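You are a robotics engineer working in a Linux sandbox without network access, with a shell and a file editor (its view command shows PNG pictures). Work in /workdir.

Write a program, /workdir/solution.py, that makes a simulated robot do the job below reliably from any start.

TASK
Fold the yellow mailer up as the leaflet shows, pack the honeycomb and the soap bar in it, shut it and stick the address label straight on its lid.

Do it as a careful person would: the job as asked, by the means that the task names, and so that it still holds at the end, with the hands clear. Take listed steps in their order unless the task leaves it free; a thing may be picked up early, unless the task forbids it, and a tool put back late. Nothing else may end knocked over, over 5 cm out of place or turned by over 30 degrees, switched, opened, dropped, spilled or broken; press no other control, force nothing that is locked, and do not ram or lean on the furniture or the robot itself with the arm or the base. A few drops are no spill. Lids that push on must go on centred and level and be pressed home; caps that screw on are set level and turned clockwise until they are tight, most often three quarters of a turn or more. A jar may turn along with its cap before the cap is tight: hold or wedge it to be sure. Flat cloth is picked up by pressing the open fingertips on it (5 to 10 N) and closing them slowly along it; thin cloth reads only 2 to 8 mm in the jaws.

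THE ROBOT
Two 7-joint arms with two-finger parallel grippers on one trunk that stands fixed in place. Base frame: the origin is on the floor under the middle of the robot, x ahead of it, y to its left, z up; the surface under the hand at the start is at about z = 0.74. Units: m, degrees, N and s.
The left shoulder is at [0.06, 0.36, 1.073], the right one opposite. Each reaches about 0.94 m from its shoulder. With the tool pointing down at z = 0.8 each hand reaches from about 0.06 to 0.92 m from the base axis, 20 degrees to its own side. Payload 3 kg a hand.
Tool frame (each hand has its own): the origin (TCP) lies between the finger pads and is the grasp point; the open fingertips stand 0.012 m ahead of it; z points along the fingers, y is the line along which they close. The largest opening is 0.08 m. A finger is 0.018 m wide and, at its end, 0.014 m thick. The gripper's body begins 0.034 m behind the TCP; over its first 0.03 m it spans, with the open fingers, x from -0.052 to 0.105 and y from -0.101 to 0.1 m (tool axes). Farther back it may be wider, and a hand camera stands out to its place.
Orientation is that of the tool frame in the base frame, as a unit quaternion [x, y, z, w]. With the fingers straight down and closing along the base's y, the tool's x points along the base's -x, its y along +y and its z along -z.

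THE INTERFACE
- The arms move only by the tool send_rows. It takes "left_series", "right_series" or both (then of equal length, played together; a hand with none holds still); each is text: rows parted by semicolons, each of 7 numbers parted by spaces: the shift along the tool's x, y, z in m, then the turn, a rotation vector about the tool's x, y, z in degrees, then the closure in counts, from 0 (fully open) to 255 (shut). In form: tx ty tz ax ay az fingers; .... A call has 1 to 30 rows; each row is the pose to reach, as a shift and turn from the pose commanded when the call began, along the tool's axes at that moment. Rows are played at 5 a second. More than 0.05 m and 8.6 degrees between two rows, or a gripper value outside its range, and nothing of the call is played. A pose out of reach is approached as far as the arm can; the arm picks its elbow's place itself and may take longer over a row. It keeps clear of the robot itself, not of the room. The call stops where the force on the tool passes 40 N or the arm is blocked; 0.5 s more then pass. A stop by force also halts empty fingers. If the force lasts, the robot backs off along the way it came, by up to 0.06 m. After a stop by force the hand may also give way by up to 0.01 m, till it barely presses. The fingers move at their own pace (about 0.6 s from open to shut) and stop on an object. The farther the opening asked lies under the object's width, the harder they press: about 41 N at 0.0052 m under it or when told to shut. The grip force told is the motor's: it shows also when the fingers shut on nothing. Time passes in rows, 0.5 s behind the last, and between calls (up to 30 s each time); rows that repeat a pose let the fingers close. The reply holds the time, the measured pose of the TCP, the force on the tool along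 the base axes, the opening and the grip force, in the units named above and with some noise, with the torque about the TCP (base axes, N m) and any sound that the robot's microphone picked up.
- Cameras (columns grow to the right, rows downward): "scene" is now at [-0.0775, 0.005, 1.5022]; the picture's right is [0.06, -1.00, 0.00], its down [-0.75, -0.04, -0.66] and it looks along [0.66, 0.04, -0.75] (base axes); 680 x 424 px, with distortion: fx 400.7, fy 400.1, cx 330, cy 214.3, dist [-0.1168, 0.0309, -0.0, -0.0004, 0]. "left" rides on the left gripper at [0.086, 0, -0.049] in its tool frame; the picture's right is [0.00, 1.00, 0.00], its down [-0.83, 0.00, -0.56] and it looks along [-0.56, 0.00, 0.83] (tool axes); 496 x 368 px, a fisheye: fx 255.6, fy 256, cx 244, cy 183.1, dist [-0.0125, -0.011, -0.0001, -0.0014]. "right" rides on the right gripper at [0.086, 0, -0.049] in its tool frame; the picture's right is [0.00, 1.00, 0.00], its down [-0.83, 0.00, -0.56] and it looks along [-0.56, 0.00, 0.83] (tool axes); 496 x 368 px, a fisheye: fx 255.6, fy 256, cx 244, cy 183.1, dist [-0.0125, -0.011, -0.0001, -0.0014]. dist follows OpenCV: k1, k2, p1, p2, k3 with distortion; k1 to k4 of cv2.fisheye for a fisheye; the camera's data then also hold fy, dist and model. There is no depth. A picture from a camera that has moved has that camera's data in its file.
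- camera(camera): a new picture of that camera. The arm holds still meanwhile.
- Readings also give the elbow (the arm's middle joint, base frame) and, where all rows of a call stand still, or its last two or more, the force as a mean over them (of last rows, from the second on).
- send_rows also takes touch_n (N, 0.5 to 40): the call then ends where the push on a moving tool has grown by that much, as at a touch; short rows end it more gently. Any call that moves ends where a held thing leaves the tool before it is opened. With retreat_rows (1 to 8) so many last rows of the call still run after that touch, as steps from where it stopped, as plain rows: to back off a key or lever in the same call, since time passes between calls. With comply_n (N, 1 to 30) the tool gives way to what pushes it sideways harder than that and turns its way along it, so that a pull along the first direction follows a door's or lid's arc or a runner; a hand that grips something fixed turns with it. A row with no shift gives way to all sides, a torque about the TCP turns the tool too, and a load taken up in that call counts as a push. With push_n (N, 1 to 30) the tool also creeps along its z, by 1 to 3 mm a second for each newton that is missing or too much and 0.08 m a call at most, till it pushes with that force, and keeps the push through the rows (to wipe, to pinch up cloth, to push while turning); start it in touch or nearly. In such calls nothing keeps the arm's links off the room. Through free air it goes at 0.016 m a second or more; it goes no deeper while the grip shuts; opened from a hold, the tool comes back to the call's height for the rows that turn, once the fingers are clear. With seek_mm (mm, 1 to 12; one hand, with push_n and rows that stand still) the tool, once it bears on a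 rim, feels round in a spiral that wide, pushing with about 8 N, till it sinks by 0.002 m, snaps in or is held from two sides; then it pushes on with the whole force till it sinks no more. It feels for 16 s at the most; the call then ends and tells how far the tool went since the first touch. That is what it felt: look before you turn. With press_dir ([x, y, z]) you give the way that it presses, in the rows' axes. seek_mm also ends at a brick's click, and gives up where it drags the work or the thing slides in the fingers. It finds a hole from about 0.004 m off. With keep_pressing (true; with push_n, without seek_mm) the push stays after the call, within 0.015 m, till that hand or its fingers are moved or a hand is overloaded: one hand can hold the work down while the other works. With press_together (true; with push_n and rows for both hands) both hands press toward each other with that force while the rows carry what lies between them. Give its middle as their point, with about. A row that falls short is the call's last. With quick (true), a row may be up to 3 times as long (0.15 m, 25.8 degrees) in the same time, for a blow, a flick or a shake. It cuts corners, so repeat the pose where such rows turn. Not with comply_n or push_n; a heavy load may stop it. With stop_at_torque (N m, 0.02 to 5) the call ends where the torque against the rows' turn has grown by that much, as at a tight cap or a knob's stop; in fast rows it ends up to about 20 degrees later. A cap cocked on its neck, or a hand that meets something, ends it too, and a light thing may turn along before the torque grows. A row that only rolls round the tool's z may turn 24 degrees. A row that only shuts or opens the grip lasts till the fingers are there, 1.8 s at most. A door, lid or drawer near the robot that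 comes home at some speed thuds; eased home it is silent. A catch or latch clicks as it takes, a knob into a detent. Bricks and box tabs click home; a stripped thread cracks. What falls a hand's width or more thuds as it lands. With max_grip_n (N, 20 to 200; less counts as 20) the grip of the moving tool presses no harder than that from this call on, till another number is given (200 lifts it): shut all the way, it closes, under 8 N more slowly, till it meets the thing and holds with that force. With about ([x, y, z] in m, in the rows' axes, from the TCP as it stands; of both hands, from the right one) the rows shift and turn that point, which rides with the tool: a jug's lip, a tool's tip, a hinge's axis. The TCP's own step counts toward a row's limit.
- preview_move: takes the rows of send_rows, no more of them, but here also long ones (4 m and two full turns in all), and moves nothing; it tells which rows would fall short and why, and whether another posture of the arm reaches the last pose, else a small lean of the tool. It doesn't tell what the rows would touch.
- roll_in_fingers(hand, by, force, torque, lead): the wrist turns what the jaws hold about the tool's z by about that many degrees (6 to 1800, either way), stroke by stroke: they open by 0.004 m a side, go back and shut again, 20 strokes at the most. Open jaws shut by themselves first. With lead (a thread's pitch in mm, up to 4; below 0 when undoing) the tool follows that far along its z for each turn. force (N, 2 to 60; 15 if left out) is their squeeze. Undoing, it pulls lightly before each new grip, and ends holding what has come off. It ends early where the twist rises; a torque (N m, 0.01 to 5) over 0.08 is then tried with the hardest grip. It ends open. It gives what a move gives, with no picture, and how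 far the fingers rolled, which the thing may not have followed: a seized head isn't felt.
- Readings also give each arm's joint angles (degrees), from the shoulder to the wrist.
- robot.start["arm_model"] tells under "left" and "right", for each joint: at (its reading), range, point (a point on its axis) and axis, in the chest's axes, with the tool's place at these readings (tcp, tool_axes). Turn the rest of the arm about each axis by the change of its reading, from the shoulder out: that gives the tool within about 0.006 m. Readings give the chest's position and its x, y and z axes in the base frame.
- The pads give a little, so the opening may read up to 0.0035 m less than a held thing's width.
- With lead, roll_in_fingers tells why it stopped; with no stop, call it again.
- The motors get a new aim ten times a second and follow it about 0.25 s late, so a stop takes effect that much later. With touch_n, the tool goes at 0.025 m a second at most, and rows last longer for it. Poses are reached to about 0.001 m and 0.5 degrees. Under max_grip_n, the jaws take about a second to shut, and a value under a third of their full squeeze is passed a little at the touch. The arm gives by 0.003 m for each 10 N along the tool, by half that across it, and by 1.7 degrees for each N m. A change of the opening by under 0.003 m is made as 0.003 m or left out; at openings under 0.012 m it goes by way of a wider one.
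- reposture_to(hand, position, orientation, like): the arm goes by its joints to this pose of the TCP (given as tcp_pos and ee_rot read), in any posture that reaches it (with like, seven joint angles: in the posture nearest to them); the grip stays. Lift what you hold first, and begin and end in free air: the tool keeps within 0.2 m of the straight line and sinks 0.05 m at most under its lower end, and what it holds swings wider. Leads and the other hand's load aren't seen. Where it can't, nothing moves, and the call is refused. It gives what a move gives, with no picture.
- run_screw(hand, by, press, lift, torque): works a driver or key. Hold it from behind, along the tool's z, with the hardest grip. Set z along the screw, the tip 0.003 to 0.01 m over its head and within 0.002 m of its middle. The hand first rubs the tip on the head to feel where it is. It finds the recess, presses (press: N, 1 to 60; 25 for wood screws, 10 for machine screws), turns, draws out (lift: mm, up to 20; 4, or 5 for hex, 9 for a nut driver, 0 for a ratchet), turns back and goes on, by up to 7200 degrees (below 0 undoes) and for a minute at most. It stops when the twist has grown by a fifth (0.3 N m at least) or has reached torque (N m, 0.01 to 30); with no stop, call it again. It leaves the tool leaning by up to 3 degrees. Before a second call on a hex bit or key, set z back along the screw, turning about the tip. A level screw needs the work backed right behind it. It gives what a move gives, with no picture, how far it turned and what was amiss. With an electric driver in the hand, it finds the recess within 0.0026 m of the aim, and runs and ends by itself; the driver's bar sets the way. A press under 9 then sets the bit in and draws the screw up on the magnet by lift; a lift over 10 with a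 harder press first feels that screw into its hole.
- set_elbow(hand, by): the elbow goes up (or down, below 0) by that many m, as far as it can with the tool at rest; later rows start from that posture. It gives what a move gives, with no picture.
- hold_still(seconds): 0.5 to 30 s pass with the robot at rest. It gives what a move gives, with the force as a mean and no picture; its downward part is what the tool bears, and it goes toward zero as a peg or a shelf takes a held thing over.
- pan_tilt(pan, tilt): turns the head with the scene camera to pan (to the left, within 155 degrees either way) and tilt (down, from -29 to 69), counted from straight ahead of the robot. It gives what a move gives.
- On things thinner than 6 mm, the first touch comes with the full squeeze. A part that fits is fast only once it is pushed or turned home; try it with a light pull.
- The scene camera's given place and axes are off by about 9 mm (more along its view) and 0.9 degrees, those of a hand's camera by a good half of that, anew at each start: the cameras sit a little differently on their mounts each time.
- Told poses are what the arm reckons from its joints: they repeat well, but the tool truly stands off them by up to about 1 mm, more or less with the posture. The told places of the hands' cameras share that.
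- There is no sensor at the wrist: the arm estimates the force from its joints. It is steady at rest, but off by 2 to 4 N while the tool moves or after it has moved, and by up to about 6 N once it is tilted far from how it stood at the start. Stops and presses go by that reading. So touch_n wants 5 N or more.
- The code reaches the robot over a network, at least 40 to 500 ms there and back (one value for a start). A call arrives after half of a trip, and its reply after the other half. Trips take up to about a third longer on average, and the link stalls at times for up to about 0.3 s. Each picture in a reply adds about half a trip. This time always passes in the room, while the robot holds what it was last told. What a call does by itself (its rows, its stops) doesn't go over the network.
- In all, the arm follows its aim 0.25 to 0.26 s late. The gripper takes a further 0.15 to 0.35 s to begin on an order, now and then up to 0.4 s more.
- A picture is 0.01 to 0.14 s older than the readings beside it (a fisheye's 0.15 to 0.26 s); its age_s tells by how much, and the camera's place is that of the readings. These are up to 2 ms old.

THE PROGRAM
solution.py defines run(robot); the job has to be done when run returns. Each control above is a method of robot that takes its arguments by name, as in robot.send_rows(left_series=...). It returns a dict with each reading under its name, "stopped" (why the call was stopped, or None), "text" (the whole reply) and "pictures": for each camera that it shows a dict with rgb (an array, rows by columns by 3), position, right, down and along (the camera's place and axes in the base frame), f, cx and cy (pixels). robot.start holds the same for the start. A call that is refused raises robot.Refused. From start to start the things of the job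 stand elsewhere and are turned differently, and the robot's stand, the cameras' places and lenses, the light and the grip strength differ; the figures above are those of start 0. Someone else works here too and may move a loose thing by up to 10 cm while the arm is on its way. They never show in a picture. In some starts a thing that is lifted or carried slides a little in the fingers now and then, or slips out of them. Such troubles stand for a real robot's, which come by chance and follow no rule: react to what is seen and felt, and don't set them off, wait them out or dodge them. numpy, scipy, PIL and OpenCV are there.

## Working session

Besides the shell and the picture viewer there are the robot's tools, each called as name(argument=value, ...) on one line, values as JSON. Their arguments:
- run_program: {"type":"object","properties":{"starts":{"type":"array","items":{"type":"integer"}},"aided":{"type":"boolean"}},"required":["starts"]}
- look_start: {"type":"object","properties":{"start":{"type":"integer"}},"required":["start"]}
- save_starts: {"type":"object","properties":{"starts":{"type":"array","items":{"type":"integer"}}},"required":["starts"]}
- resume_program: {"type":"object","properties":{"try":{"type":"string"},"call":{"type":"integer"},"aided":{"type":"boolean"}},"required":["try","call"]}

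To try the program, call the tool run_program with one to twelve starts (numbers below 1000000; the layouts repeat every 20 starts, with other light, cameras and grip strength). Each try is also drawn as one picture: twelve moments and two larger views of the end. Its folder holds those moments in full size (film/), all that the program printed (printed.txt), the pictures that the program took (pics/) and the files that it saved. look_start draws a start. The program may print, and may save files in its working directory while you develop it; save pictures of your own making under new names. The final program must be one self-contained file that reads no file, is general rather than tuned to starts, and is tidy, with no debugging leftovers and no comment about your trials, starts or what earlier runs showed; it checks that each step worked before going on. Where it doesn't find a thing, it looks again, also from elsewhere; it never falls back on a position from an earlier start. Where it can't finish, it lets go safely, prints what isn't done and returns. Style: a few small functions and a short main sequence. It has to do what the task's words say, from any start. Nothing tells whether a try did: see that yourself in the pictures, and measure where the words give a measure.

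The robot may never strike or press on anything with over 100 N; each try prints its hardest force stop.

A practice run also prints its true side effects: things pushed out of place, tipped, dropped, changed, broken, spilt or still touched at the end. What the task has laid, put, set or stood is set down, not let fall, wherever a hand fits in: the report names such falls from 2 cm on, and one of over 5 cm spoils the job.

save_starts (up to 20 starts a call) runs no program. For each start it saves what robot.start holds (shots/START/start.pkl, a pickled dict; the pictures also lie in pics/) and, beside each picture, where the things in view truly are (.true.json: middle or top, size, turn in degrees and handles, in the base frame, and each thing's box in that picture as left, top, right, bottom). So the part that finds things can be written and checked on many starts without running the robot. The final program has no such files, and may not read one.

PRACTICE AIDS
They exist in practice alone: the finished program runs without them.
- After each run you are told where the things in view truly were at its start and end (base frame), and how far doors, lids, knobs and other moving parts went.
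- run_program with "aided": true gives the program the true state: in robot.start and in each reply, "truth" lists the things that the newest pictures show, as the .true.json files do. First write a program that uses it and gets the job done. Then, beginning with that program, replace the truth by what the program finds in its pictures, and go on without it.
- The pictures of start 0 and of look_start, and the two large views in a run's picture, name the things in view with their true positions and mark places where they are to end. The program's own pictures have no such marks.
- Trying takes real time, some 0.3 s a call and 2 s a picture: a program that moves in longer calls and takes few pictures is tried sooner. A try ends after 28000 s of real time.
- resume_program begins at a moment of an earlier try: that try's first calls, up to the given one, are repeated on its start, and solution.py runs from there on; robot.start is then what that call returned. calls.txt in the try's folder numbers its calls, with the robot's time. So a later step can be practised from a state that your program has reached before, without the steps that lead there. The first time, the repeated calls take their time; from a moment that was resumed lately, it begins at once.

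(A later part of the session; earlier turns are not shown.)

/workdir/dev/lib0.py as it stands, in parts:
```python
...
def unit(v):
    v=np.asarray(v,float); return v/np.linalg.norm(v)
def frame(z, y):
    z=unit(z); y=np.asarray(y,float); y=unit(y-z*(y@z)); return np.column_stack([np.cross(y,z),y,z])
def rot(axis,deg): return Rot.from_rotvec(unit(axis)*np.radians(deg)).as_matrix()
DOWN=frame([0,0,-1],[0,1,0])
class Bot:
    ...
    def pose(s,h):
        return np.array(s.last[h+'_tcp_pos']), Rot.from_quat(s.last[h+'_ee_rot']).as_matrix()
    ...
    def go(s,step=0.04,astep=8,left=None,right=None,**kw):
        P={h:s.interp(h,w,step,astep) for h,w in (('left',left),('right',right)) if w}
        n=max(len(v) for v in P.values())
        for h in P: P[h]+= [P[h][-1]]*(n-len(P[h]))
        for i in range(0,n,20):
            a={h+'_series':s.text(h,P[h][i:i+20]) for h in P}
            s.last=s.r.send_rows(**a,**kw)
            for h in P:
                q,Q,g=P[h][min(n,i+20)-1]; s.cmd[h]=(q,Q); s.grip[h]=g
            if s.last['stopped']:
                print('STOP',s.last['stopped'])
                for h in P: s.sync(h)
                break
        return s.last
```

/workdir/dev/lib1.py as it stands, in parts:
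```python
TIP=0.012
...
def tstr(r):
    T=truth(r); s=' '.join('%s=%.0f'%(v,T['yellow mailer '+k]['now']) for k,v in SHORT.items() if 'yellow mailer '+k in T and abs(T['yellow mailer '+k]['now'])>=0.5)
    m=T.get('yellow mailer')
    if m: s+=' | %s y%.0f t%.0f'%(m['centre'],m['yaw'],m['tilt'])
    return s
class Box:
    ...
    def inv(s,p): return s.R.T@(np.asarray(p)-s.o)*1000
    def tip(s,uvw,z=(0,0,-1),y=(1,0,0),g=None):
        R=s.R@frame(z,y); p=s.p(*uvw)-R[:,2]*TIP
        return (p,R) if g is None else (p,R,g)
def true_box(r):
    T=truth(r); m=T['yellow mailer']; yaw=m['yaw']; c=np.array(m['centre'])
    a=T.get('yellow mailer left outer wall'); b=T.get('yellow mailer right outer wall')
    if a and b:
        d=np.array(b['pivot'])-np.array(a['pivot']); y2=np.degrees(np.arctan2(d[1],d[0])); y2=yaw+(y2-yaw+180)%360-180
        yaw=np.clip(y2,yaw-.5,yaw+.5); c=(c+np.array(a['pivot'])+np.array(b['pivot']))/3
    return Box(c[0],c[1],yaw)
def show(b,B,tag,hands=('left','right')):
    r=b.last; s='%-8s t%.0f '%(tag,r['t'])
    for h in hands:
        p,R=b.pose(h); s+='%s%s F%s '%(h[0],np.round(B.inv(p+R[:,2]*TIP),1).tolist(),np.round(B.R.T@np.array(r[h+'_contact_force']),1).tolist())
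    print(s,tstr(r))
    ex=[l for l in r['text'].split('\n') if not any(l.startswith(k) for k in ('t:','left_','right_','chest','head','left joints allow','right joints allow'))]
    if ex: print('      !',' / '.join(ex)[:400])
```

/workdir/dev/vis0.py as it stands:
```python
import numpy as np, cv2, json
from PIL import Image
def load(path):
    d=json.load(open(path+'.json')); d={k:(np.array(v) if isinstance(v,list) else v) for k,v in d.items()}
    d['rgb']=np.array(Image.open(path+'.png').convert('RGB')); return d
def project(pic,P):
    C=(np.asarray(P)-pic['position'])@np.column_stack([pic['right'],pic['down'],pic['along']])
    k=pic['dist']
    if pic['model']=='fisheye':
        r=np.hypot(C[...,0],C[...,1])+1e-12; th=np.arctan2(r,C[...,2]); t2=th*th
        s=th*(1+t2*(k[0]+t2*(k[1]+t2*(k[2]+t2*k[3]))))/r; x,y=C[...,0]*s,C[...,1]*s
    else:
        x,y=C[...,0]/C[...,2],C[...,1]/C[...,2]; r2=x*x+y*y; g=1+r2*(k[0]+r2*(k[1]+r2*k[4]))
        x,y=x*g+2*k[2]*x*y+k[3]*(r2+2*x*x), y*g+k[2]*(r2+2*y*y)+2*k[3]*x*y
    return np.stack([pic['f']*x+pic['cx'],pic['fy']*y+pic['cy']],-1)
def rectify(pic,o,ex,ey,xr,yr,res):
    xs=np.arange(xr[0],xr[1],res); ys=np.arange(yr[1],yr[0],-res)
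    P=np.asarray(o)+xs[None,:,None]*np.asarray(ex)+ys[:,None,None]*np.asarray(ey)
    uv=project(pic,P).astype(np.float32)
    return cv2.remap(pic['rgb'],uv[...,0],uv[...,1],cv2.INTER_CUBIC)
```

run_program(starts=[0], aided=true)

```text
start 0: the program ran to its end; ended at 34 s after 20 calls; force stops 0; side effects: hp box left inner is still touched; picture: runs/005_start0/film.png
truly, at the start (base frame, m): yellow mailer middle [0.515, 0.03, 0.741], turned -97.0 degrees; honeycomb middle [0.651, 0.3, 0.75], turned 115.0 degrees; yellow mailer inside top [0.519, 0.029, 0.743], turned -97.0 degrees; soap bar middle [0.652, 0.439, 0.749], turned 99.0 degrees; address label middle [0.5, -0.268, 0.815], turned -104.0 degrees; yellow mailer left inner wall middle [0.539, 0.218, 0.741], turned to 0.0 degrees (shut 90.0, open 0.0); yellow mailer left wall top middle [0.535, 0.184, 0.741], turned to 0.0 degrees (shut 90.0, open 0.0); yellow mailer left outer wall middle [0.53, 0.149, 0.741], turned to 0.0 degrees (shut 90.0, open 0.0); yellow mailer right front ear middle [0.409, -0.069, 0.741], turned to -0.0 degrees (shut 90.0, open 0.0); yellow mailer left front ear middle [0.438, 0.153, 0.741], turned to -0.0 degrees (shut 90.0, open 0.0); yellow mailer right outer wall middle [0.499, -0.089, 0.741], turned to 0.0 degrees (shut 90.0, open 0.0); yellow mailer front wall middle [0.423, 0.042, 0.741], turned to 0.0 degrees (shut 90.0, open 0.0); yellow mailer left back ear middle [0.62, 0.13, 0.741], turned to 0.0 degrees (shut 90.0, open 0.0); yellow mailer right wall top middle [0.494, -0.124, 0.741], turned to 0.0 degrees (shut 90.0, open 0.0); yellow mailer right inner wall middle [0.49, -0.158, 0.741], turned to 0.0 degrees (shut 90.0, open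 0.0); yellow mailer right back ear middle [0.591, -0.093, 0.741], turned to 0.0 degrees (shut 90.0, open 0.0)
truly, at the end (base frame, m): yellow mailer middle [0.525, 0.031, 0.742], turned -95.0 degrees; honeycomb middle [0.651, 0.3, 0.75], turned 115.0 degrees; yellow mailer inside top [0.529, 0.031, 0.743], turned -95.0 degrees; soap bar middle [0.652, 0.439, 0.749], turned 99.0 degrees; address label middle [0.5, -0.268, 0.815], turned -104.0 degrees; yellow mailer left inner wall middle [0.541, 0.22, 0.741], turned to 0.0 degrees (shut 90.0, open 0.0); yellow mailer left wall top middle [0.538, 0.186, 0.741], turned to -0.0 degrees (shut 90.0, open 0.0); yellow mailer left outer wall middle [0.535, 0.151, 0.742], turned to -0.0 degrees (shut 90.0, open 0.0); yellow mailer front wall middle [0.433, 0.039, 0.742], turned to 0.1 degrees (shut 90.0, open 0.0); yellow mailer right front ear middle [0.424, -0.073, 0.742], turned to 0.0 degrees (shut 90.0, open 0.0); yellow mailer left front ear middle [0.443, 0.151, 0.742], turned to 0.0 degrees (shut 90.0, open 0.0); yellow mailer left back ear middle [0.626, 0.136, 0.742], turned to 0.0 degrees (shut 90.0, open 0.0); yellow mailer right outer wall middle [0.515, -0.088, 0.742], turned to 0.0 degrees (shut 90.0, open 0.0); yellow mailer left lid wing middle [0.718, 0.116, 0.742], turned to 0.0 degrees (shut 90.0, open 0.0); yellow mailer right wall top middle [0.512, -0.123, 0.742], turned to -0.0 degrees (shut 90.0, open 0.0); yellow mailer back wall middle [0.618, 0.023, 0.742], turned to -0.0 degrees (shut 90.0, open 0.0)
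truly, parts that move: yellow mailer left inner wall turns from 90 (shut) to 0 (open) degrees: 0 at the start, 0 to 0 on the way, 0 at the end; yellow mailer left wall top turns from 90 (shut) to 0 (open) degrees: 0 at the start, 0 to 0 on the way, -0 at the end; yellow mailer left outer wall turns from 90 (shut) to 0 (open) degrees: 0 at the start, 0 to 0 on the way, -0 at the end; yellow mailer right front ear turns from 90 (shut) to 0 (open) degrees: -0 at the start, -0 to -0 on the way, 0 at the end; yellow mailer left front ear turns from 90 (shut) to 0 (open) degrees: -0 at the start, -0 to -0 on the way, 0 at the end; yellow mailer right outer wall turns from 90 (shut) to 0 (open) degrees: 0 at the start, 0 to 0 on the way, 0 at the end; yellow mailer front wall turns from 90 (shut) to 0 (open) degrees: 0 at the start, 0 to 0.1 on the way, 0.1 at the end; yellow mailer left back ear turns from 90 (shut) to 0 (open) degrees: 0 at the start, 0 to 0 on the way, 0 at the end
[0.5147 0.03   0.74  ] -97.44532484714685
hold     t8 l[-185.2, 0.6, 7.0] F[1.4, -8.9, 20.3]   | [0.515, 0.03, 0.742] y-97 t0
above    t12 l[-185.2, 0.7, 7.0] F[2.0, -8.9, 20.5] r[24.5, -140.7, 9.6] F[1.6, -1.7, 0.1]   | [0.515, 0.03, 0.742] y-97 t0
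STOP stopped in row 8 (right hand): the force on the tool changed by as much as was asked; the commanded pose now lies on the row's line, as far along as the tool got
table    t15 r[24.5, -140.8, 0.5] F[3.1, 0.6, 0.3]   | [0.515, 0.03, 0.742] y-98 t0
      ! stopped in row 8 (right hand): the force on the tool changed by as much as was asked; the commanded pose now lies on the row's line, as far along as the tool got
w        t16 r[25.3, -139.3, 0.6] F[3.0, 0.7, 0.4]   | [0.515, 0.03, 0.742] y-98 t0
edge     t19 r[25.2, -125.0, 0.5] F[2.8, 0.7, -0.5]   | [0.522, 0.031, 0.742] y-96 t0
push     t20 r[25.0, -123.0, 0.6] F[2.2, 0.7, -0.3]   | [0.524, 0.031, 0.742] y-95 t0
a2       t21 r[24.9, -122.3, 1.9] F[1.6, 0.0, -0.9]   | [0.525, 0.031, 0.742] y-95 t0
a4       t22 r[24.5, -122.2, 4.7] F[1.3, 0.7, 0.6]   | [0.525, 0.031, 0.742] y-95 t0
a8       t23 r[25.0, -122.4, 8.5] F[1.8, 0.5, 0.4]   | [0.525, 0.031, 0.742] y-95 t0
a12      t25 r[24.9, -120.8, 13.6] F[2.6, 0.0, -0.1]   | [0.525, 0.031, 0.742] y-95 t0
a16      t26 r[25.3, -119.7, 17.4] F[2.8, 0.9, 1.1]   | [0.525, 0.031, 0.742] y-95 t0
a20      t27 r[25.2, -118.8, 21.3] F[2.6, 0.8, 1.2]   | [0.525, 0.031, 0.742] y-95 t0
a30      t29 r[25.3, -114.0, 31.6] F[0.9, 1.2, 0.5]   | [0.525, 0.031, 0.742] y-95 t0
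a45      t31 r[25.3, -104.4, 44.5] F[2.7, -0.7, 1.2]   | [0.525, 0.031, 0.742] y-95 t0
back     t34 r[25.2, -139.2, 40.1] F[2.5, 1.2, 0.6]   | [0.525, 0.031, 0.742] y-95 t0
 | [0.525, 0.031, 0.742] y-95 t0
```

```bash
cd /workdir; cat >> dev/lib1.py <<'EOF'
def lean(az,deg):
    """tool z for a hand that leans by deg toward azimuth az (box frame)"""
    a,d=np.radians(az),np.radians(deg); return (-np.sin(d)*np.cos(a),-np.sin(d)*np.sin(a),-np.cos(d))
def show2(b,B,tag,h):
    r=b.last; p,R=b.pose(h); e=Rot.from_matrix(R@b.cmd[h][1].T).as_rotvec(degrees=True)
    print('   ',tag,h,'rot err',np.round(B.R.T@e,2).tolist(),'pos err',np.round(B.R.T@(p-b.cmd[h][0])*1000,1).tolist(),'M',np.round(B.R.T@np.array(r[h+'_moment']),2).tolist(),'q',r[h+'_joint angles'])
EOF
cat > dev/e2.py <<'EOF'
def run(robot):
    b=Bot(robot)
    b.go(left=[([0.45,0.45,1.0],DOWN)],right=[([0.45,-0.4,1.0],DOWN)])
    r=robot.camera(camera='scene'); B=true_box(r); print(B.o,B.yaw)
    zl=lean(180,25); yl=(0,1,0)
    U=25
    b.go(left=[B.tip((U,40,100),z=zl,y=yl,g=255),B.tip((U,40,15),z=zl,y=yl)]); show(b,B,'free',['left']); show2(b,B,'','left')
    b.go(step=0.003,left=[B.tip((U,40,1),z=zl,y=yl)]); show(b,B,'hold',['left']); show2(b,B,'','left')
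    yr=(0,-1,0); zr=lean(0,25)
    b.go(right=[B.tip((U+100,-150,150),z=zr,y=yr,g=255),B.tip((U,-145,15),z=zr,y=yr)]); show(b,B,'above')
    b.go(step=0.002,right=[B.tip((U,-145,-5),z=zr,y=yr)],touch_n=5); show(b,B,'table',['right'])
    W=B.inv(b.pose('right')[0]+b.pose('right')[1][:,2]*TIP)[2]+0.2
    b.go(right=[B.tip((U,-145,W),z=zr,y=yr)]); show(b,B,'w')
    b.go(step=0.001,right=[B.tip((U,-130,W),z=zr,y=yr)],touch_n=5); show(b,B,'edge')
    p,R=b.pose('right'); v0=B.inv(p)[1]
    b.go(right=[B.tip((U,v0+1.5,W),z=zr,y=yr)]); show(b,B,'push')
    for a in (2,4,8,12,16,20,30,45):
        v=v0+2+62*(1-np.cos(np.radians(a))); w=W+62*np.sin(np.radians(a))
        b.go(step=0.002,right=[B.tip((U,v,w),z=zr,y=yr)]); show(b,B,'a%d'%a)
    robot.camera(camera='right')
    b.go(step=0.005,right=[B.tip((U,-150,40),z=zr,y=yr)]); show(b,B,'back',['right'])
    b.last=robot.camera(camera='scene'); print(tstr(b.last))
EOF
cat dev/lib0.py dev/lib1.py dev/e2.py > solution.py
```

```text
(no output)
```

run_program(starts=[0], aided=true)

```text
start 0: the program ran to its end; ended at 35 s after 20 calls; force stops 0; side effects: hp box is still touched; picture: runs/006_start0/film.png
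truly, at the start (base frame, m): yellow mailer middle [0.515, 0.03, 0.741], turned -97.0 degrees; honeycomb middle [0.651, 0.3, 0.75], turned 115.0 degrees; yellow mailer inside top [0.519, 0.029, 0.743], turned -97.0 degrees; soap bar middle [0.652, 0.439, 0.749], turned 99.0 degrees; address label middle [0.5, -0.268, 0.815], turned -104.0 degrees; yellow mailer left inner wall middle [0.539, 0.218, 0.741], turned to 0.0 degrees (shut 90.0, open 0.0); yellow mailer left wall top middle [0.535, 0.184, 0.741], turned to 0.0 degrees (shut 90.0, open 0.0); yellow mailer left outer wall middle [0.53, 0.149, 0.741], turned to 0.0 degrees (shut 90.0, open 0.0); yellow mailer right front ear middle [0.409, -0.069, 0.741], turned to -0.0 degrees (shut 90.0, open 0.0); yellow mailer left front ear middle [0.438, 0.153, 0.741], turned to -0.0 degrees (shut 90.0, open 0.0); yellow mailer right outer wall middle [0.499, -0.089, 0.741], turned to 0.0 degrees (shut 90.0, open 0.0); yellow mailer front wall middle [0.423, 0.042, 0.741], turned to 0.0 degrees (shut 90.0, open 0.0); yellow mailer left back ear middle [0.62, 0.13, 0.741], turned to 0.0 degrees (shut 90.0, open 0.0); yellow mailer right wall top middle [0.494, -0.124, 0.741], turned to 0.0 degrees (shut 90.0, open 0.0); yellow mailer right inner wall middle [0.49, -0.158, 0.741], turned to 0.0 degrees (shut 90.0, open 0.0); yellow mailer right back ear middle [0.591, -0.093, 0.741], turned to 0.0 degrees (shut 90.0, open 0.0)
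truly, at the end (base frame, m): yellow mailer middle [0.524, 0.029, 0.741], turned -97.0 degrees; honeycomb middle [0.651, 0.3, 0.75], turned 115.0 degrees; yellow mailer inside top [0.528, 0.029, 0.743], turned -97.0 degrees; soap bar middle [0.652, 0.439, 0.749], turned 99.0 degrees; address label middle [0.5, -0.268, 0.815], turned -104.0 degrees; yellow mailer back wall middle [0.617, 0.018, 0.741], turned to -0.0 degrees (shut 90.0, open 0.0); yellow mailer front wall middle [0.432, 0.041, 0.742], turned to 0.7 degrees (shut 90.0, open 0.0); yellow mailer right outer wall middle [0.509, -0.09, 0.742], turned to 0.0 degrees (shut 90.0, open 0.0); yellow mailer right back ear middle [0.601, -0.094, 0.742], turned to 0.0 degrees (shut 90.0, open 0.0); yellow mailer right front ear middle [0.419, -0.071, 0.742], turned to 0.0 degrees (shut 90.0, open 0.0); yellow mailer right wall top middle [0.505, -0.125, 0.742], turned to -0.0 degrees (shut 90.0, open 0.0); yellow mailer left outer wall middle [0.539, 0.148, 0.742], turned to 0.0 degrees (shut 90.0, open 0.0); yellow mailer left back ear middle [0.629, 0.129, 0.742], turned to 0.0 degrees (shut 90.0, open 0.0); yellow mailer lid middle [0.707, 0.006, 0.741], turned to 0.0 degrees (shut 90.0, open 0.0); yellow mailer left front ear middle [0.447, 0.152, 0.742], turned to 0.0 degrees (shut 90.0, open 0.0); yellow mailer right inner wall middle [0.501, -0.159, 0.742], turned to -0.0 degrees (shut 90.0, open 0.0)
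truly, parts that move: yellow mailer left inner wall turns from 90 (shut) to 0 (open) degrees: 0 at the start, 0 to 0 on the way, 0 at the end; yellow mailer left wall top turns from 90 (shut) to 0 (open) degrees: 0 at the start, 0 to 0 on the way, 0 at the end; yellow mailer left outer wall turns from 90 (shut) to 0 (open) degrees: 0 at the start, 0 to 0 on the way, 0 at the end; yellow mailer right front ear turns from 90 (shut) to 0 (open) degrees: -0 at the start, -0 to -0 on the way, 0 at the end; yellow mailer left front ear turns from 90 (shut) to 0 (open) degrees: -0 at the start, -0 to -0 on the way, 0 at the end; yellow mailer right outer wall turns from 90 (shut) to 0 (open) degrees: 0 at the start, 0 to 0 on the way, 0 at the end; yellow mailer front wall turns from 90 (shut) to 0 (open) degrees: 0 at the start, 0 to 0.7 on the way, 0.7 at the end; yellow mailer left back ear turns from 90 (shut) to 0 (open) degrees: 0 at the start, 0 to 0 on the way, 0 at the end
714685
free     t7 l[24.8, 41.2, 15.0] F[1.1, -1.6, 0.3]   | [0.515, 0.03, 0.741] y-97 t0
     left rot err [0.06, 0.2, -0.01] pos err [-0.2, 1.2, 0.0] M [0.32, -0.08, 0.04] q [21.4, 38.7, 13.5, 116.0, 43.1, 21.1, -106.1]
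hold     t8 l[25.0, 40.5, 7.1] F[-0.6, -6.1, 15.5]   | [0.515, 0.03, 0.741] y-97 t0
     left rot err [0.06, 0.2, -0.01] pos err [-0.0, 0.5, 6.1] M [0.16, 0.13, 0.07] q [21.1, 39.9, 13.9, 115.6, 43.2, 20.3, -106.6]
above    t13 l[24.9, 40.6, 7.1] F[-0.5, -5.4, 15.3] r[24.7, -145.9, 14.6] F[3.4, 0.1, 0.6]   | [0.515, 0.03, 0.741] y-97 t0
STOP stopped in row 8 (right hand): the force on the tool changed by as much as was asked; the commanded pose now lies on the row's line, as far along as the tool got
table    t15 r[24.7, -145.5, 3.9] F[4.5, -0.8, 2.4]   | [0.515, 0.03, 0.741] y-97 t0
      ! stopped in row 8 (right hand): the force on the tool changed by as much as was asked; the commanded pose now lies on the row's line, as far along as the tool got
w        t16 l[24.8, 40.6, 7.4] F[-0.5, -2.0, 2.3] r[24.7, -145.4, 3.9] F[3.3, -0.3, 0.2]   | [0.515, 0.03, 0.741] y-97 t0
edge     t20 l[24.9, 40.7, 7.4] F[-0.4, -1.3, 2.1] r[24.6, -130.2, 4.3] F[2.5, -1.4, 1.4]   | [0.522, 0.029, 0.741] y-97 t0
push     t20 l[24.9, 40.7, 7.4] F[0.0, -1.1, 2.1] r[25.7, -129.0, 4.2] F[1.9, -1.1, 1.4]   | [0.523, 0.029, 0.742] y-97 t0
a2       t22 l[24.9, 40.8, 7.5] F[-0.2, -1.1, 2.3] r[25.3, -128.3, 6.0] F[1.8, -0.5, 0.7]  F=1 | [0.524, 0.029, 0.742] y-97 t0
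a4       t23 l[24.9, 40.6, 7.4] F[-0.3, -1.6, 2.1] r[25.2, -128.2, 8.5] F[2.2, -0.2, 1.4]  F=1 | [0.524, 0.029, 0.741] y-97 t0
a8       t24 l[24.9, 40.6, 7.4] F[-0.5, -1.8, 1.8] r[25.3, -127.3, 12.7] F[1.7, -0.3, 1.2]  F=1 | [0.524, 0.029, 0.741] y-97 t0
a12      t25 l[24.9, 40.6, 7.4] F[-0.1, -1.8, 2.4] r[25.5, -126.1, 17.3] F[2.7, -1.8, 0.2]  F=1 | [0.524, 0.029, 0.741] y-97 t0
a16      t26 l[24.9, 40.6, 7.4] F[0.1, -2.0, 2.2] r[24.9, -125.2, 21.3] F[2.9, -1.1, 0.3]  F=1 | [0.524, 0.029, 0.741] y-97 t0
a20      t28 l[24.9, 40.6, 7.4] F[-0.1, -1.9, 2.1] r[25.2, -124.6, 24.9] F[2.6, -0.6, 0.4]  F=1 | [0.524, 0.029, 0.741] y-97 t0
a30      t30 l[24.9, 40.6, 7.4] F[-0.2, -1.9, 2.2] r[24.8, -119.6, 35.0] F[0.6, -0.7, 0.1]  F=1 | [0.524, 0.029, 0.741] y-97 t0
a45      t32 l[24.9, 40.6, 7.4] F[-0.2, -1.9, 2.2] r[25.7, -110.4, 48.1] F[1.6, -1.0, 0.0]  F=1 | [0.524, 0.029, 0.741] y-97 t0
back     t35 r[25.1, -149.7, 40.0] F[3.0, -0.2, 0.6]  F=1 | [0.524, 0.029, 0.741] y-97 t0
F=1 | [0.524, 0.029, 0.741] y-97 t0
```

```bash
cd /workdir; sed -i "s/for h in P: s.sync(h)/for h in ('left','right'): s.sync(h)/; s/print('STOP',s.last\['stopped'\])/pass/" dev/lib0.py
cat > dev/e2.py <<'EOF'
def run(robot):
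    b=Bot(robot)
    b.go(left=[([0.45,0.45,1.0],DOWN)],right=[([0.45,-0.4,1.0],DOWN)])
    r=robot.camera(camera='scene'); B=true_box(r); print(B.o,B.yaw)
    zl=lean(180,25); yl=(0,1,0)
    U=25
    b.go(left=[B.tip((U,40,100),z=zl,y=yl,g=255),B.tip((U,40,15),z=zl,y=yl)])
    yr=(0,-1,0); zr=lean(0,25)
    b.go(right=[B.tip((U+100,-150,150),z=zr,y=yr,g=255),B.tip((U,-145,15),z=zr,y=yr)])
    b.go(step=0.002,right=[B.tip((U,-145,-5),z=zr,y=yr)],touch_n=5); show(b,B,'table',['right'])
    W=B.inv(b.pose('right')[0]+b.pose('right')[1][:,2]*TIP)[2]+0.0
    b.go(step=0.003,left=[B.tip((U,40,1),z=zl,y=yl)]); show(b,B,'hold')
    for v in (-141,-139,-138,-137,-136,-135,-134):
        b.go(right=[B.tip((U,v,W),z=zr,y=yr)]); show(b,B,'v%d'%v)
    v0=-134
    for a in (2,4,8,12,16,20,30,45):
        v=v0+62*(1-np.cos(np.radians(a))); w=W+62*np.sin(np.radians(a))
        b.go(step=0.002,right=[B.tip((U,v,w),z=zr,y=yr)]); show(b,B,'a%d'%a)
    robot.camera(camera='right')
    b.go(step=0.005,right=[B.tip((U,-150,40),z=zr,y=yr)]); show(b,B,'back',['right'])
    b.last=robot.camera(camera='scene'); print(tstr(b.last))
EOF
cat dev/lib0.py dev/lib1.py dev/e2.py > solution.py
```

```text
(no output)
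```

run_program(starts=[0], aided=true)

```text
start 0: the program ran to its end; ended at 36 s after 24 calls; force stops 0; side effects: hp box is still touched; picture: runs/007_start0/film.png
truly, at the start (base frame, m): yellow mailer middle [0.515, 0.03, 0.741], turned -97.0 degrees; honeycomb middle [0.651, 0.3, 0.75], turned 115.0 degrees; yellow mailer inside top [0.519, 0.029, 0.743], turned -97.0 degrees; soap bar middle [0.652, 0.439, 0.749], turned 99.0 degrees; address label middle [0.5, -0.268, 0.815], turned -104.0 degrees; yellow mailer left inner wall middle [0.539, 0.218, 0.741], turned to 0.0 degrees (shut 90.0, open 0.0); yellow mailer left wall top middle [0.535, 0.184, 0.741], turned to 0.0 degrees (shut 90.0, open 0.0); yellow mailer left outer wall middle [0.53, 0.149, 0.741], turned to 0.0 degrees (shut 90.0, open 0.0); yellow mailer right front ear middle [0.409, -0.069, 0.741], turned to -0.0 degrees (shut 90.0, open 0.0); yellow mailer left front ear middle [0.438, 0.153, 0.741], turned to -0.0 degrees (shut 90.0, open 0.0); yellow mailer right outer wall middle [0.499, -0.089, 0.741], turned to 0.0 degrees (shut 90.0, open 0.0); yellow mailer front wall middle [0.423, 0.042, 0.741], turned to 0.0 degrees (shut 90.0, open 0.0); yellow mailer left back ear middle [0.62, 0.13, 0.741], turned to 0.0 degrees (shut 90.0, open 0.0); yellow mailer right wall top middle [0.494, -0.124, 0.741], turned to 0.0 degrees (shut 90.0, open 0.0); yellow mailer right inner wall middle [0.49, -0.158, 0.741], turned to 0.0 degrees (shut 90.0, open 0.0); yellow mailer right back ear middle [0.591, -0.093, 0.741], turned to 0.0 degrees (shut 90.0, open 0.0)
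truly, at the end (base frame, m): yellow mailer middle [0.519, 0.03, 0.741], turned -97.0 degrees; honeycomb middle [0.651, 0.3, 0.75], turned 115.0 degrees; yellow mailer inside top [0.523, 0.029, 0.743], turned -97.0 degrees; soap bar middle [0.652, 0.439, 0.749], turned 99.0 degrees; address label middle [0.5, -0.268, 0.815], turned -104.0 degrees; yellow mailer back wall middle [0.611, 0.018, 0.741], turned to -0.0 degrees (shut 90.0, open 0.0); yellow mailer front wall middle [0.428, 0.041, 0.75], turned to 15.9 degrees (shut 90.0, open 0.0); yellow mailer right back ear middle [0.595, -0.094, 0.742], turned to 0.0 degrees (shut 90.0, open 0.0); yellow mailer right outer wall middle [0.503, -0.089, 0.742], turned to 0.6 degrees (shut 90.0, open 0.0); yellow mailer right front ear middle [0.414, -0.07, 0.75], turned to 0.0 degrees (shut 90.0, open 0.0); yellow mailer right wall top middle [0.499, -0.124, 0.742], turned to -0.0 degrees (shut 90.0, open 0.0); yellow mailer left back ear middle [0.624, 0.129, 0.742], turned to 0.0 degrees (shut 90.0, open 0.0); yellow mailer left outer wall middle [0.534, 0.149, 0.742], turned to 0.6 degrees (shut 90.0, open 0.0); yellow mailer lid middle [0.702, 0.006, 0.742], turned to 0.0 degrees (shut 90.0, open 0.0); yellow mailer left front ear middle [0.443, 0.153, 0.75], turned to 0.0 degrees (shut 90.0, open 0.0); yellow mailer right lid wing middle [0.69, -0.094, 0.742], turned to 0.0 degrees (shut 90.0, open 0.0)
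truly, parts that move: yellow mailer left inner wall turns from 90 (shut) to 0 (open) degrees: 0 at the start, 0 to 0 on the way, 0 at the end; yellow mailer left wall top turns from 90 (shut) to 0 (open) degrees: 0 at the start, 0 to 0 on the way, 0 at the end; yellow mailer left outer wall turns from 90 (shut) to 0 (open) degrees: 0 at the start, 0 to 0.6 on the way, 0.6 at the end; yellow mailer right front ear turns from 90 (shut) to 0 (open) degrees: -0 at the start, -0 to -0 on the way, 0 at the end; yellow mailer left front ear turns from 90 (shut) to 0 (open) degrees: -0 at the start, -0 to -0 on the way, 0 at the end; yellow mailer right outer wall turns from 90 (shut) to 0 (open) degrees: 0 at the start, 0 to 0.6 on the way, 0.6 at the end; yellow mailer front wall turns from 90 (shut) to 0 (open) degrees: 0 at the start, 0 to 41.6 on the way, 15.9 at the end; yellow mailer left back ear turns from 90 (shut) to 0 (open) degrees: 0 at the start, 0 to 0 on the way, 0 at the end
[0.5147 0.03   0.74  ] -97.44532484714685
table    t14 r[25.4, -145.8, 4.2] F[2.9, -0.1, 0.2]   | [0.515, 0.03, 0.741] y-97 t0
      ! stopped in row 8 (right hand): the force on the tool changed by as much as was asked; the commanded pose now lies on the row's line, as far along as the tool got
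hold     t15 l[24.9, 39.9, 7.2] F[-2.4, -6.6, 17.4] r[24.9, -145.3, 4.2] F[3.0, -0.2, 0.1]   | [0.515, 0.03, 0.741] y-97 t0
v-141    t16 l[25.0, 39.9, 7.2] F[-2.4, -7.0, 17.7] r[24.2, -141.3, 4.4] F[3.1, -1.0, -0.5]   | [0.515, 0.03, 0.741] y-97 t0
v-139    t17 l[25.0, 40.0, 7.2] F[-2.0, -5.7, 16.2] r[24.8, -139.0, 4.2] F[5.1, -3.8, 6.4]   | [0.515, 0.03, 0.741] y-97 t0
v-138    t18 l[25.0, 40.0, 7.2] F[-2.3, -6.6, 17.3] r[24.8, -138.2, 4.4] F[2.6, -0.9, -0.3]   | [0.515, 0.03, 0.741] y-97 t0
v-137    t19 l[24.9, 40.3, 7.2] F[-1.8, -5.5, 17.1] r[24.3, -137.3, 4.6] F[3.3, -2.3, 0.2]   | [0.515, 0.03, 0.741] y-98 t0
v-136    t20 l[25.0, 41.0, 7.1] F[-1.3, -4.3, 15.9] r[23.8, -136.5, 4.5] F[2.7, -3.9, 0.0]   | [0.516, 0.03, 0.741] y-98 t0
v-135    t21 l[25.0, 41.4, 7.1] F[-0.2, -2.8, 13.9] r[24.1, -135.7, 4.4] F[2.4, -4.7, -0.1]   | [0.517, 0.03, 0.741] y-98 t0
v-134    t21 l[24.9, 41.5, 7.2] F[-0.3, -2.6, 13.4] r[24.3, -135.4, 4.4] F[2.4, -5.4, 0.3]   | [0.517, 0.03, 0.741] y-97 t0
a2       t22 l[24.8, 41.7, 7.2] F[-0.1, -1.8, 13.4] r[23.9, -135.1, 6.3] F[1.7, -3.8, 0.5]  F=2 | [0.517, 0.03, 0.741] y-98 t0
a4       t24 l[24.8, 41.8, 7.2] F[-0.1, -1.4, 13.0] r[24.3, -135.0, 8.3] F[1.8, -5.7, -0.6]  F=4 | [0.517, 0.03, 0.741] y-97 t0
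a8       t25 l[24.8, 42.0, 7.2] F[-0.0, -1.3, 13.1] r[24.2, -134.1, 11.9] F[2.3, -4.5, -1.8]  F=7 | [0.517, 0.03, 0.742] y-97 t0
a12      t26 l[24.8, 42.0, 7.4] F[0.0, -1.1, 13.6] r[24.3, -133.8, 15.7] F[2.7, -5.2, -1.5]  F=8 B=1 | [0.518, 0.03, 0.742] y-97 t1
a16      t27 l[24.8, 42.4, 7.8] F[-0.0, -0.7, 14.1] r[24.2, -132.8, 20.6] F[3.4, -5.1, -2.1]  F=10 B=2 | [0.518, 0.03, 0.743] y-97 t2
a20      t28 l[24.8, 42.5, 8.1] F[0.4, -0.3, 15.1] r[24.3, -132.1, 24.7] F[2.1, -5.0, -1.6]  F=11 B=2 | [0.518, 0.03, 0.744] y-97 t2
a30      t30 l[24.9, 42.8, 8.6] F[0.4, -0.1, 15.3] r[24.6, -129.0, 34.1] F[2.6, -8.7, 0.1]  F=17 B=4 Lo=1 Ro=1 | [0.518, 0.03, 0.745] y-97 t3
a45      t33 l[24.9, 43.3, 7.2] F[0.8, 1.4, 11.7] r[24.3, -117.5, 47.7] F[2.9, -4.8, 0.9]  F=42 Lo=1 Ro=1 | [0.519, 0.03, 0.742] y-97 t0
back     t35 r[24.6, -150.2, 40.0] F[1.5, -0.5, 0.4]  F=16 Lo=1 Ro=1 | [0.519, 0.03, 0.741] y-97 t0
F=16 Lo=1 Ro=1 | [0.519, 0.03, 0.741] y-97 t0
```

```bash
cd /workdir
cat > dev/e3.py <<'EOF'
def camto(b,h,pos,look,up=(0,1,0)):
    a=unit(np.array(look)-pos); r=np.array(up,float); r=unit(r-a*(r@a)); d=np.cross(a,r)
    Ct=np.column_stack([[0,1,0],[-0.827,0,-0.562],[-0.562,0,0.827]])
    R=Rot.from_matrix(np.column_stack([r,d,a])@Ct.T).as_matrix()
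    b.go(**{h:[(np.array(pos)-R@np.array([0.086,0,-0.049]),R)]})
def run(robot):
    b=Bot(robot)
    b.go(left=[([0.45,0.45,1.0],DOWN)],right=[([0.45,-0.4,1.0],DOWN)])
    r=robot.camera(camera='scene'); B=true_box(r); print(B.o,B.yaw)
    # look at the left hand from the scene camera, close up
    P=np.array([0.30,0.08,1.17])
    a=unit(P-np.array([-0.0775,0.005,1.5])); dn=unit(np.array([0,0,-1.])-a*(-a[2])); 
    for k,(yy,g) in enumerate([(-a,0),(np.cross(a,dn),0),(np.cross(a,dn),255)]):
        R=frame(dn,yy if k==0 else (yy if yy[1]>0 else -yy))
        b.go(left=[(P,R,g)]*3); print(b.last['left_tcp_pos'],b.last['left_ee_rot'],b.last['text'][-200:])
        robot.camera(camera='scene')
    b.go(left=[([0.45,0.3,1.0],DOWN,0)])
    robot.camera(camera='scene')
    y=(-1,0,0); y=B.R.T@np.array([0,1,0])
    b.go(left=[B.tip((0,0,50),y=y),B.tip((0,0,8),y=y)])
    b.go(step=0.003,left=[B.tip((0,0,0.5),y=y)]); show(b,B,'press',['left'])
    for a in (10,20,30,20,0):
        b.go(astep=4,left=[B.tip((0,0,0.5),y=rot([0,0,1],a)@y)]); show(b,B,'rot%d'%a,['left']); show2(b,B,'','left')
    b.go(step=0.01,left=[B.tip((0,-30,0.5),y=y)]); show(b,B,'shift',['left'])
    b.go(step=0.01,left=[B.tip((0,0,0.5),y=y)]); show(b,B,'shift',['left'])
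    b.go(left=[B.tip((0,0,50),y=y)])
EOF
cat dev/lib0.py dev/lib1.py dev/e3.py > solution.py
```

```text
(no output)
```

run_program(starts=[18], aided=true)

```text
start 18: the program ran to its end; ended at 28 s after 20 calls; force stops 0; side effects: none; picture: runs/008_start18/film.png
truly, at the start (base frame, m): yellow mailer middle [0.451, 0.048, 0.741], turned -178.0 degrees; honeycomb middle [0.433, 0.37, 0.75], turned -77.0 degrees; yellow mailer inside top [0.452, 0.044, 0.743], turned -178.0 degrees; soap bar middle [0.575, 0.395, 0.749], turned -177.0 degrees; address label middle [0.498, -0.377, 0.815], turned -100.0 degrees; yellow mailer left lid wing middle [0.557, -0.135, 0.741], turned to 0.0 degrees (shut 90.0, open 0.0); yellow mailer left back ear middle [0.566, -0.041, 0.741], turned to 0.0 degrees (shut 90.0, open 0.0); yellow mailer lid middle [0.457, -0.137, 0.741], turned to -0.0 degrees (shut 90.0, open 0.0); yellow mailer back wall middle [0.454, -0.045, 0.741], turned to -0.0 degrees (shut 90.0, open 0.0); yellow mailer tuck flap middle [0.459, -0.224, 0.741], turned to -0.0 degrees (shut 90.0, open 0.0); yellow mailer left outer wall middle [0.571, 0.051, 0.741], turned to 0.0 degrees (shut 90.0, open 0.0); yellow mailer left wall top middle [0.606, 0.052, 0.741], turned to 0.0 degrees (shut 90.0, open 0.0); yellow mailer front wall middle [0.449, 0.14, 0.741], turned to 0.0 degrees (shut 90.0, open 0.0); yellow mailer right lid wing middle [0.356, -0.141, 0.741], turned to 0.0 degrees (shut 90.0, open 0.0); yellow mailer left inner wall middle [0.641, 0.053, 0.741], turned to 0.0 degrees (shut 90.0, open 0.0); yellow mailer right back ear middle [0.342, -0.047, 0.741], turned to 0.0 degrees (shut 90.0, open 0.0)
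truly, at the end (base frame, m): yellow mailer middle [0.448, 0.045, 0.742], turned -178.0 degrees; honeycomb middle [0.433, 0.37, 0.75], turned -77.0 degrees; yellow mailer inside top [0.448, 0.041, 0.743], turned -178.0 degrees; soap bar middle [0.575, 0.395, 0.749], turned -177.0 degrees; address label middle [0.498, -0.377, 0.815], turned -100.0 degrees; yellow mailer front wall middle [0.445, 0.138, 0.742], turned to 0.0 degrees (shut 90.0, open 0.0); yellow mailer back wall middle [0.451, -0.048, 0.742], turned to -0.0 degrees (shut 90.0, open 0.0); yellow mailer left outer wall middle [0.568, 0.049, 0.742], turned to 0.0 degrees (shut 90.0, open 0.0); yellow mailer right outer wall middle [0.328, 0.041, 0.742], turned to 0.0 degrees (shut 90.0, open 0.0); yellow mailer left front ear middle [0.557, 0.14, 0.742], turned to 0.0 degrees (shut 90.0, open 0.0); yellow mailer right front ear middle [0.333, 0.133, 0.742], turned to 0.0 degrees (shut 90.0, open 0.0); yellow mailer left back ear middle [0.563, -0.043, 0.742], turned to 0.0 degrees (shut 90.0, open 0.0); yellow mailer right back ear middle [0.339, -0.05, 0.742], turned to 0.0 degrees (shut 90.0, open 0.0); yellow mailer left wall top middle [0.603, 0.05, 0.742], turned to 0.0 degrees (shut 90.0, open 0.0); yellow mailer right wall top middle [0.293, 0.04, 0.742], turned to -0.0 degrees (shut 90.0, open 0.0); yellow mailer left inner wall middle [0.637, 0.051, 0.742], turned to 0.0 degrees (shut 90.0, open 0.0)
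truly, parts that move: yellow mailer left lid wing turns from 90 (shut) to 0 (open) degrees: 0 at the start, 0 to 0 on the way, 0 at the end; yellow mailer left back ear turns from 90 (shut) to 0 (open) degrees: 0 at the start, 0 to 0 on the way, 0 at the end; yellow mailer lid turns from 90 (shut) to 0 (open) degrees: -0 at the start, -0 to -0 on the way, 0 at the end; yellow mailer back wall turns from 90 (shut) to 0 (open) degrees: -0 at the start, -0 to -0 on the way, -0 at the end; yellow mailer tuck flap turns from 90 (shut) to 0 (open) degrees: -0 at the start, -0 to -0 on the way, -0 at the end; yellow mailer left outer wall turns from 90 (shut) to 0 (open) degrees: 0 at the start, 0 to 0 on the way, 0 at the end; yellow mailer left wall top turns from 90 (shut) to 0 (open) degrees: 0 at the start, 0 to 0 on the way, 0 at the end; yellow mailer front wall turns from 90 (shut) to 0 (open) degrees: 0 at the start, 0 to 0 on the way, 0 at the end
[0.451 0.048 0.74 ] -178.0
[0.2999, 0.0803, 1.1705] [0.725, -0.595, -0.22, 0.268]  joints allow a turn about the tool's z of: [340.0, -60.0]
chest position: [-0.0001, 0.0001, 1.0731]
chest axes: [[1.0, 0.0, 0.0], [0.0, 1.0, 0.0001], [0.0, -0.0001, 1.0]]
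head pan, tilt: [-5.9, 52.6]
[0.3001, 0.0798, 1.1698] [-0.091, 0.933, -0.034, -0.346] ]
left joints allow a turn about the tool's z of: [250.0, -150.0]
chest position: [-0.0001, 0.0002, 1.0731]
chest axes: [[1.0, 0.0, 0.0], [0.0, 1.0, 0.0], [0.0, 0.0, 1.0]]
head pan, tilt: [-5.9, 52.6]
[0.3001, 0.0798, 1.1698] [-0.092, 0.933, -0.034, -0.346] ]
left joints allow a turn about the tool's z of: [250.0, -160.0]
chest position: [-0.0001, 0.0002, 1.0731]
chest axes: [[1.0, 0.0, 0.0], [0.0, 1.0, 0.0], [0.0, 0.0, 1.0]]
head pan, tilt: [-5.9, 52.6]
press    t18 l[-0.0, -0.1, 3.6] F[2.5, -0.5, 7.4]   | [0.451, 0.048, 0.741] y-178 t0
rot10    t19 l[-0.4, 0.3, 3.7] F[1.1, -0.5, 8.1]   | [0.451, 0.047, 0.741] y-178 t0
     left rot err [-0.01, 0.11, -0.36] pos err [-0.4, 0.3, 3.2] M [-0.18, -0.02, -0.19] q [10.6, 32.7, 22.9, 132.4, -36.6, 20.7, 74.4]
rot20    t20 l[-0.3, 0.6, 3.7] F[0.7, 0.9, 7.3]   | [0.45, 0.047, 0.741] y-176 t0
     left rot err [-0.03, 0.23, -0.3] pos err [-0.3, 0.6, 3.2] M [-0.13, 0.01, -0.14] q [13.0, 32.1, 20.8, 132.7, -34.0, 19.9, 82.9]
rot30    t21 l[-0.5, 0.2, 3.7] F[-0.1, -0.4, 6.8]   | [0.45, 0.046, 0.741] y-175 t0
     left rot err [-0.05, 0.22, -0.45] pos err [-0.5, 0.2, 3.2] M [-0.12, -0.03, -0.16] q [15.3, 31.6, 18.8, 133.0, -31.3, 19.3, 90.8]
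rot20    t23 l[-0.3, 0.4, 3.7] F[2.1, 0.7, 10.8]   | [0.449, 0.046, 0.741] y-176 t0
     left rot err [-0.02, 0.11, 0.51] pos err [-0.3, 0.4, 3.2] M [-0.49, -0.22, 0.4] q [13.4, 32.0, 20.4, 132.8, -33.2, 19.9, 83.0]
rot0     t24 l[-0.3, 0.8, 3.7] F[2.0, -0.4, 9.6]   | [0.447, 0.045, 0.741] y-178 t0
     left rot err [0.0, 0.11, 0.23] pos err [-0.3, 0.8, 3.2] M [-0.12, 0.05, 0.24] q [8.4, 33.3, 24.8, 132.1, -39.0, 21.5, 66.8]
shift    t26 l[0.0, -27.8, 3.5] F[-0.4, 2.2, 5.9]   | [0.447, 0.06, 0.741] y-178 t0
shift    t27 l[-0.2, -0.8, 3.6] F[1.5, -6.7, 17.3]   | [0.448, 0.045, 0.741] y-178 t0
```

```bash
cd /workdir; ls runs/*start18/pics | grep png
```

```text
000_left.png
000_right.png
000_scene.png
002_scene.png
004_scene.png
006_scene.png
008_scene.png
010_scene.png
```

```bash
cd /workdir; python3 -c "
import sys; sys.path.insert(0,'dev')
from vis0 import *
from scipy.spatial.transform import Rotation as Rot
out=[]
for n,q,ax in (('004',[0.725, -0.595, -0.22, 0.268],0),('006',[-0.091, 0.933, -0.034, -0.346],1),('008',[-0.091, 0.933, -0.034, -0.346],1)):
    p=load('runs/008_start18/pics/%s_scene'%n); R=Rot.from_quat(q).as_matrix()
    im=rectify(p,[0.3,0.08,1.17],R[:,ax],-R[:,2],(-.13,.13),(-.04,.26),0.0004)
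    for x in range(-120,130,20):
        X=int((x+130)/0.4); cv2.line(im,(X,0),(X,im.shape[0] if x%100==0 else 15),(255,0,0),1); cv2.putText(im,str(x),(X-12,28),0,0.35,(255,255,0))
    for y in range(-40,260,20):
        Y=int((260-y)/0.4); cv2.line(im,(0,Y),(im.shape[1] if y%100==0 else 15,Y),(255,0,0),1); cv2.putText(im,str(y),(18,Y+4),0,0.35,(255,255,0))
    out.append(im)
Image.fromarray(np.hstack(out)).save('/tmp/a.png')
"
```

```text
(no output)
```

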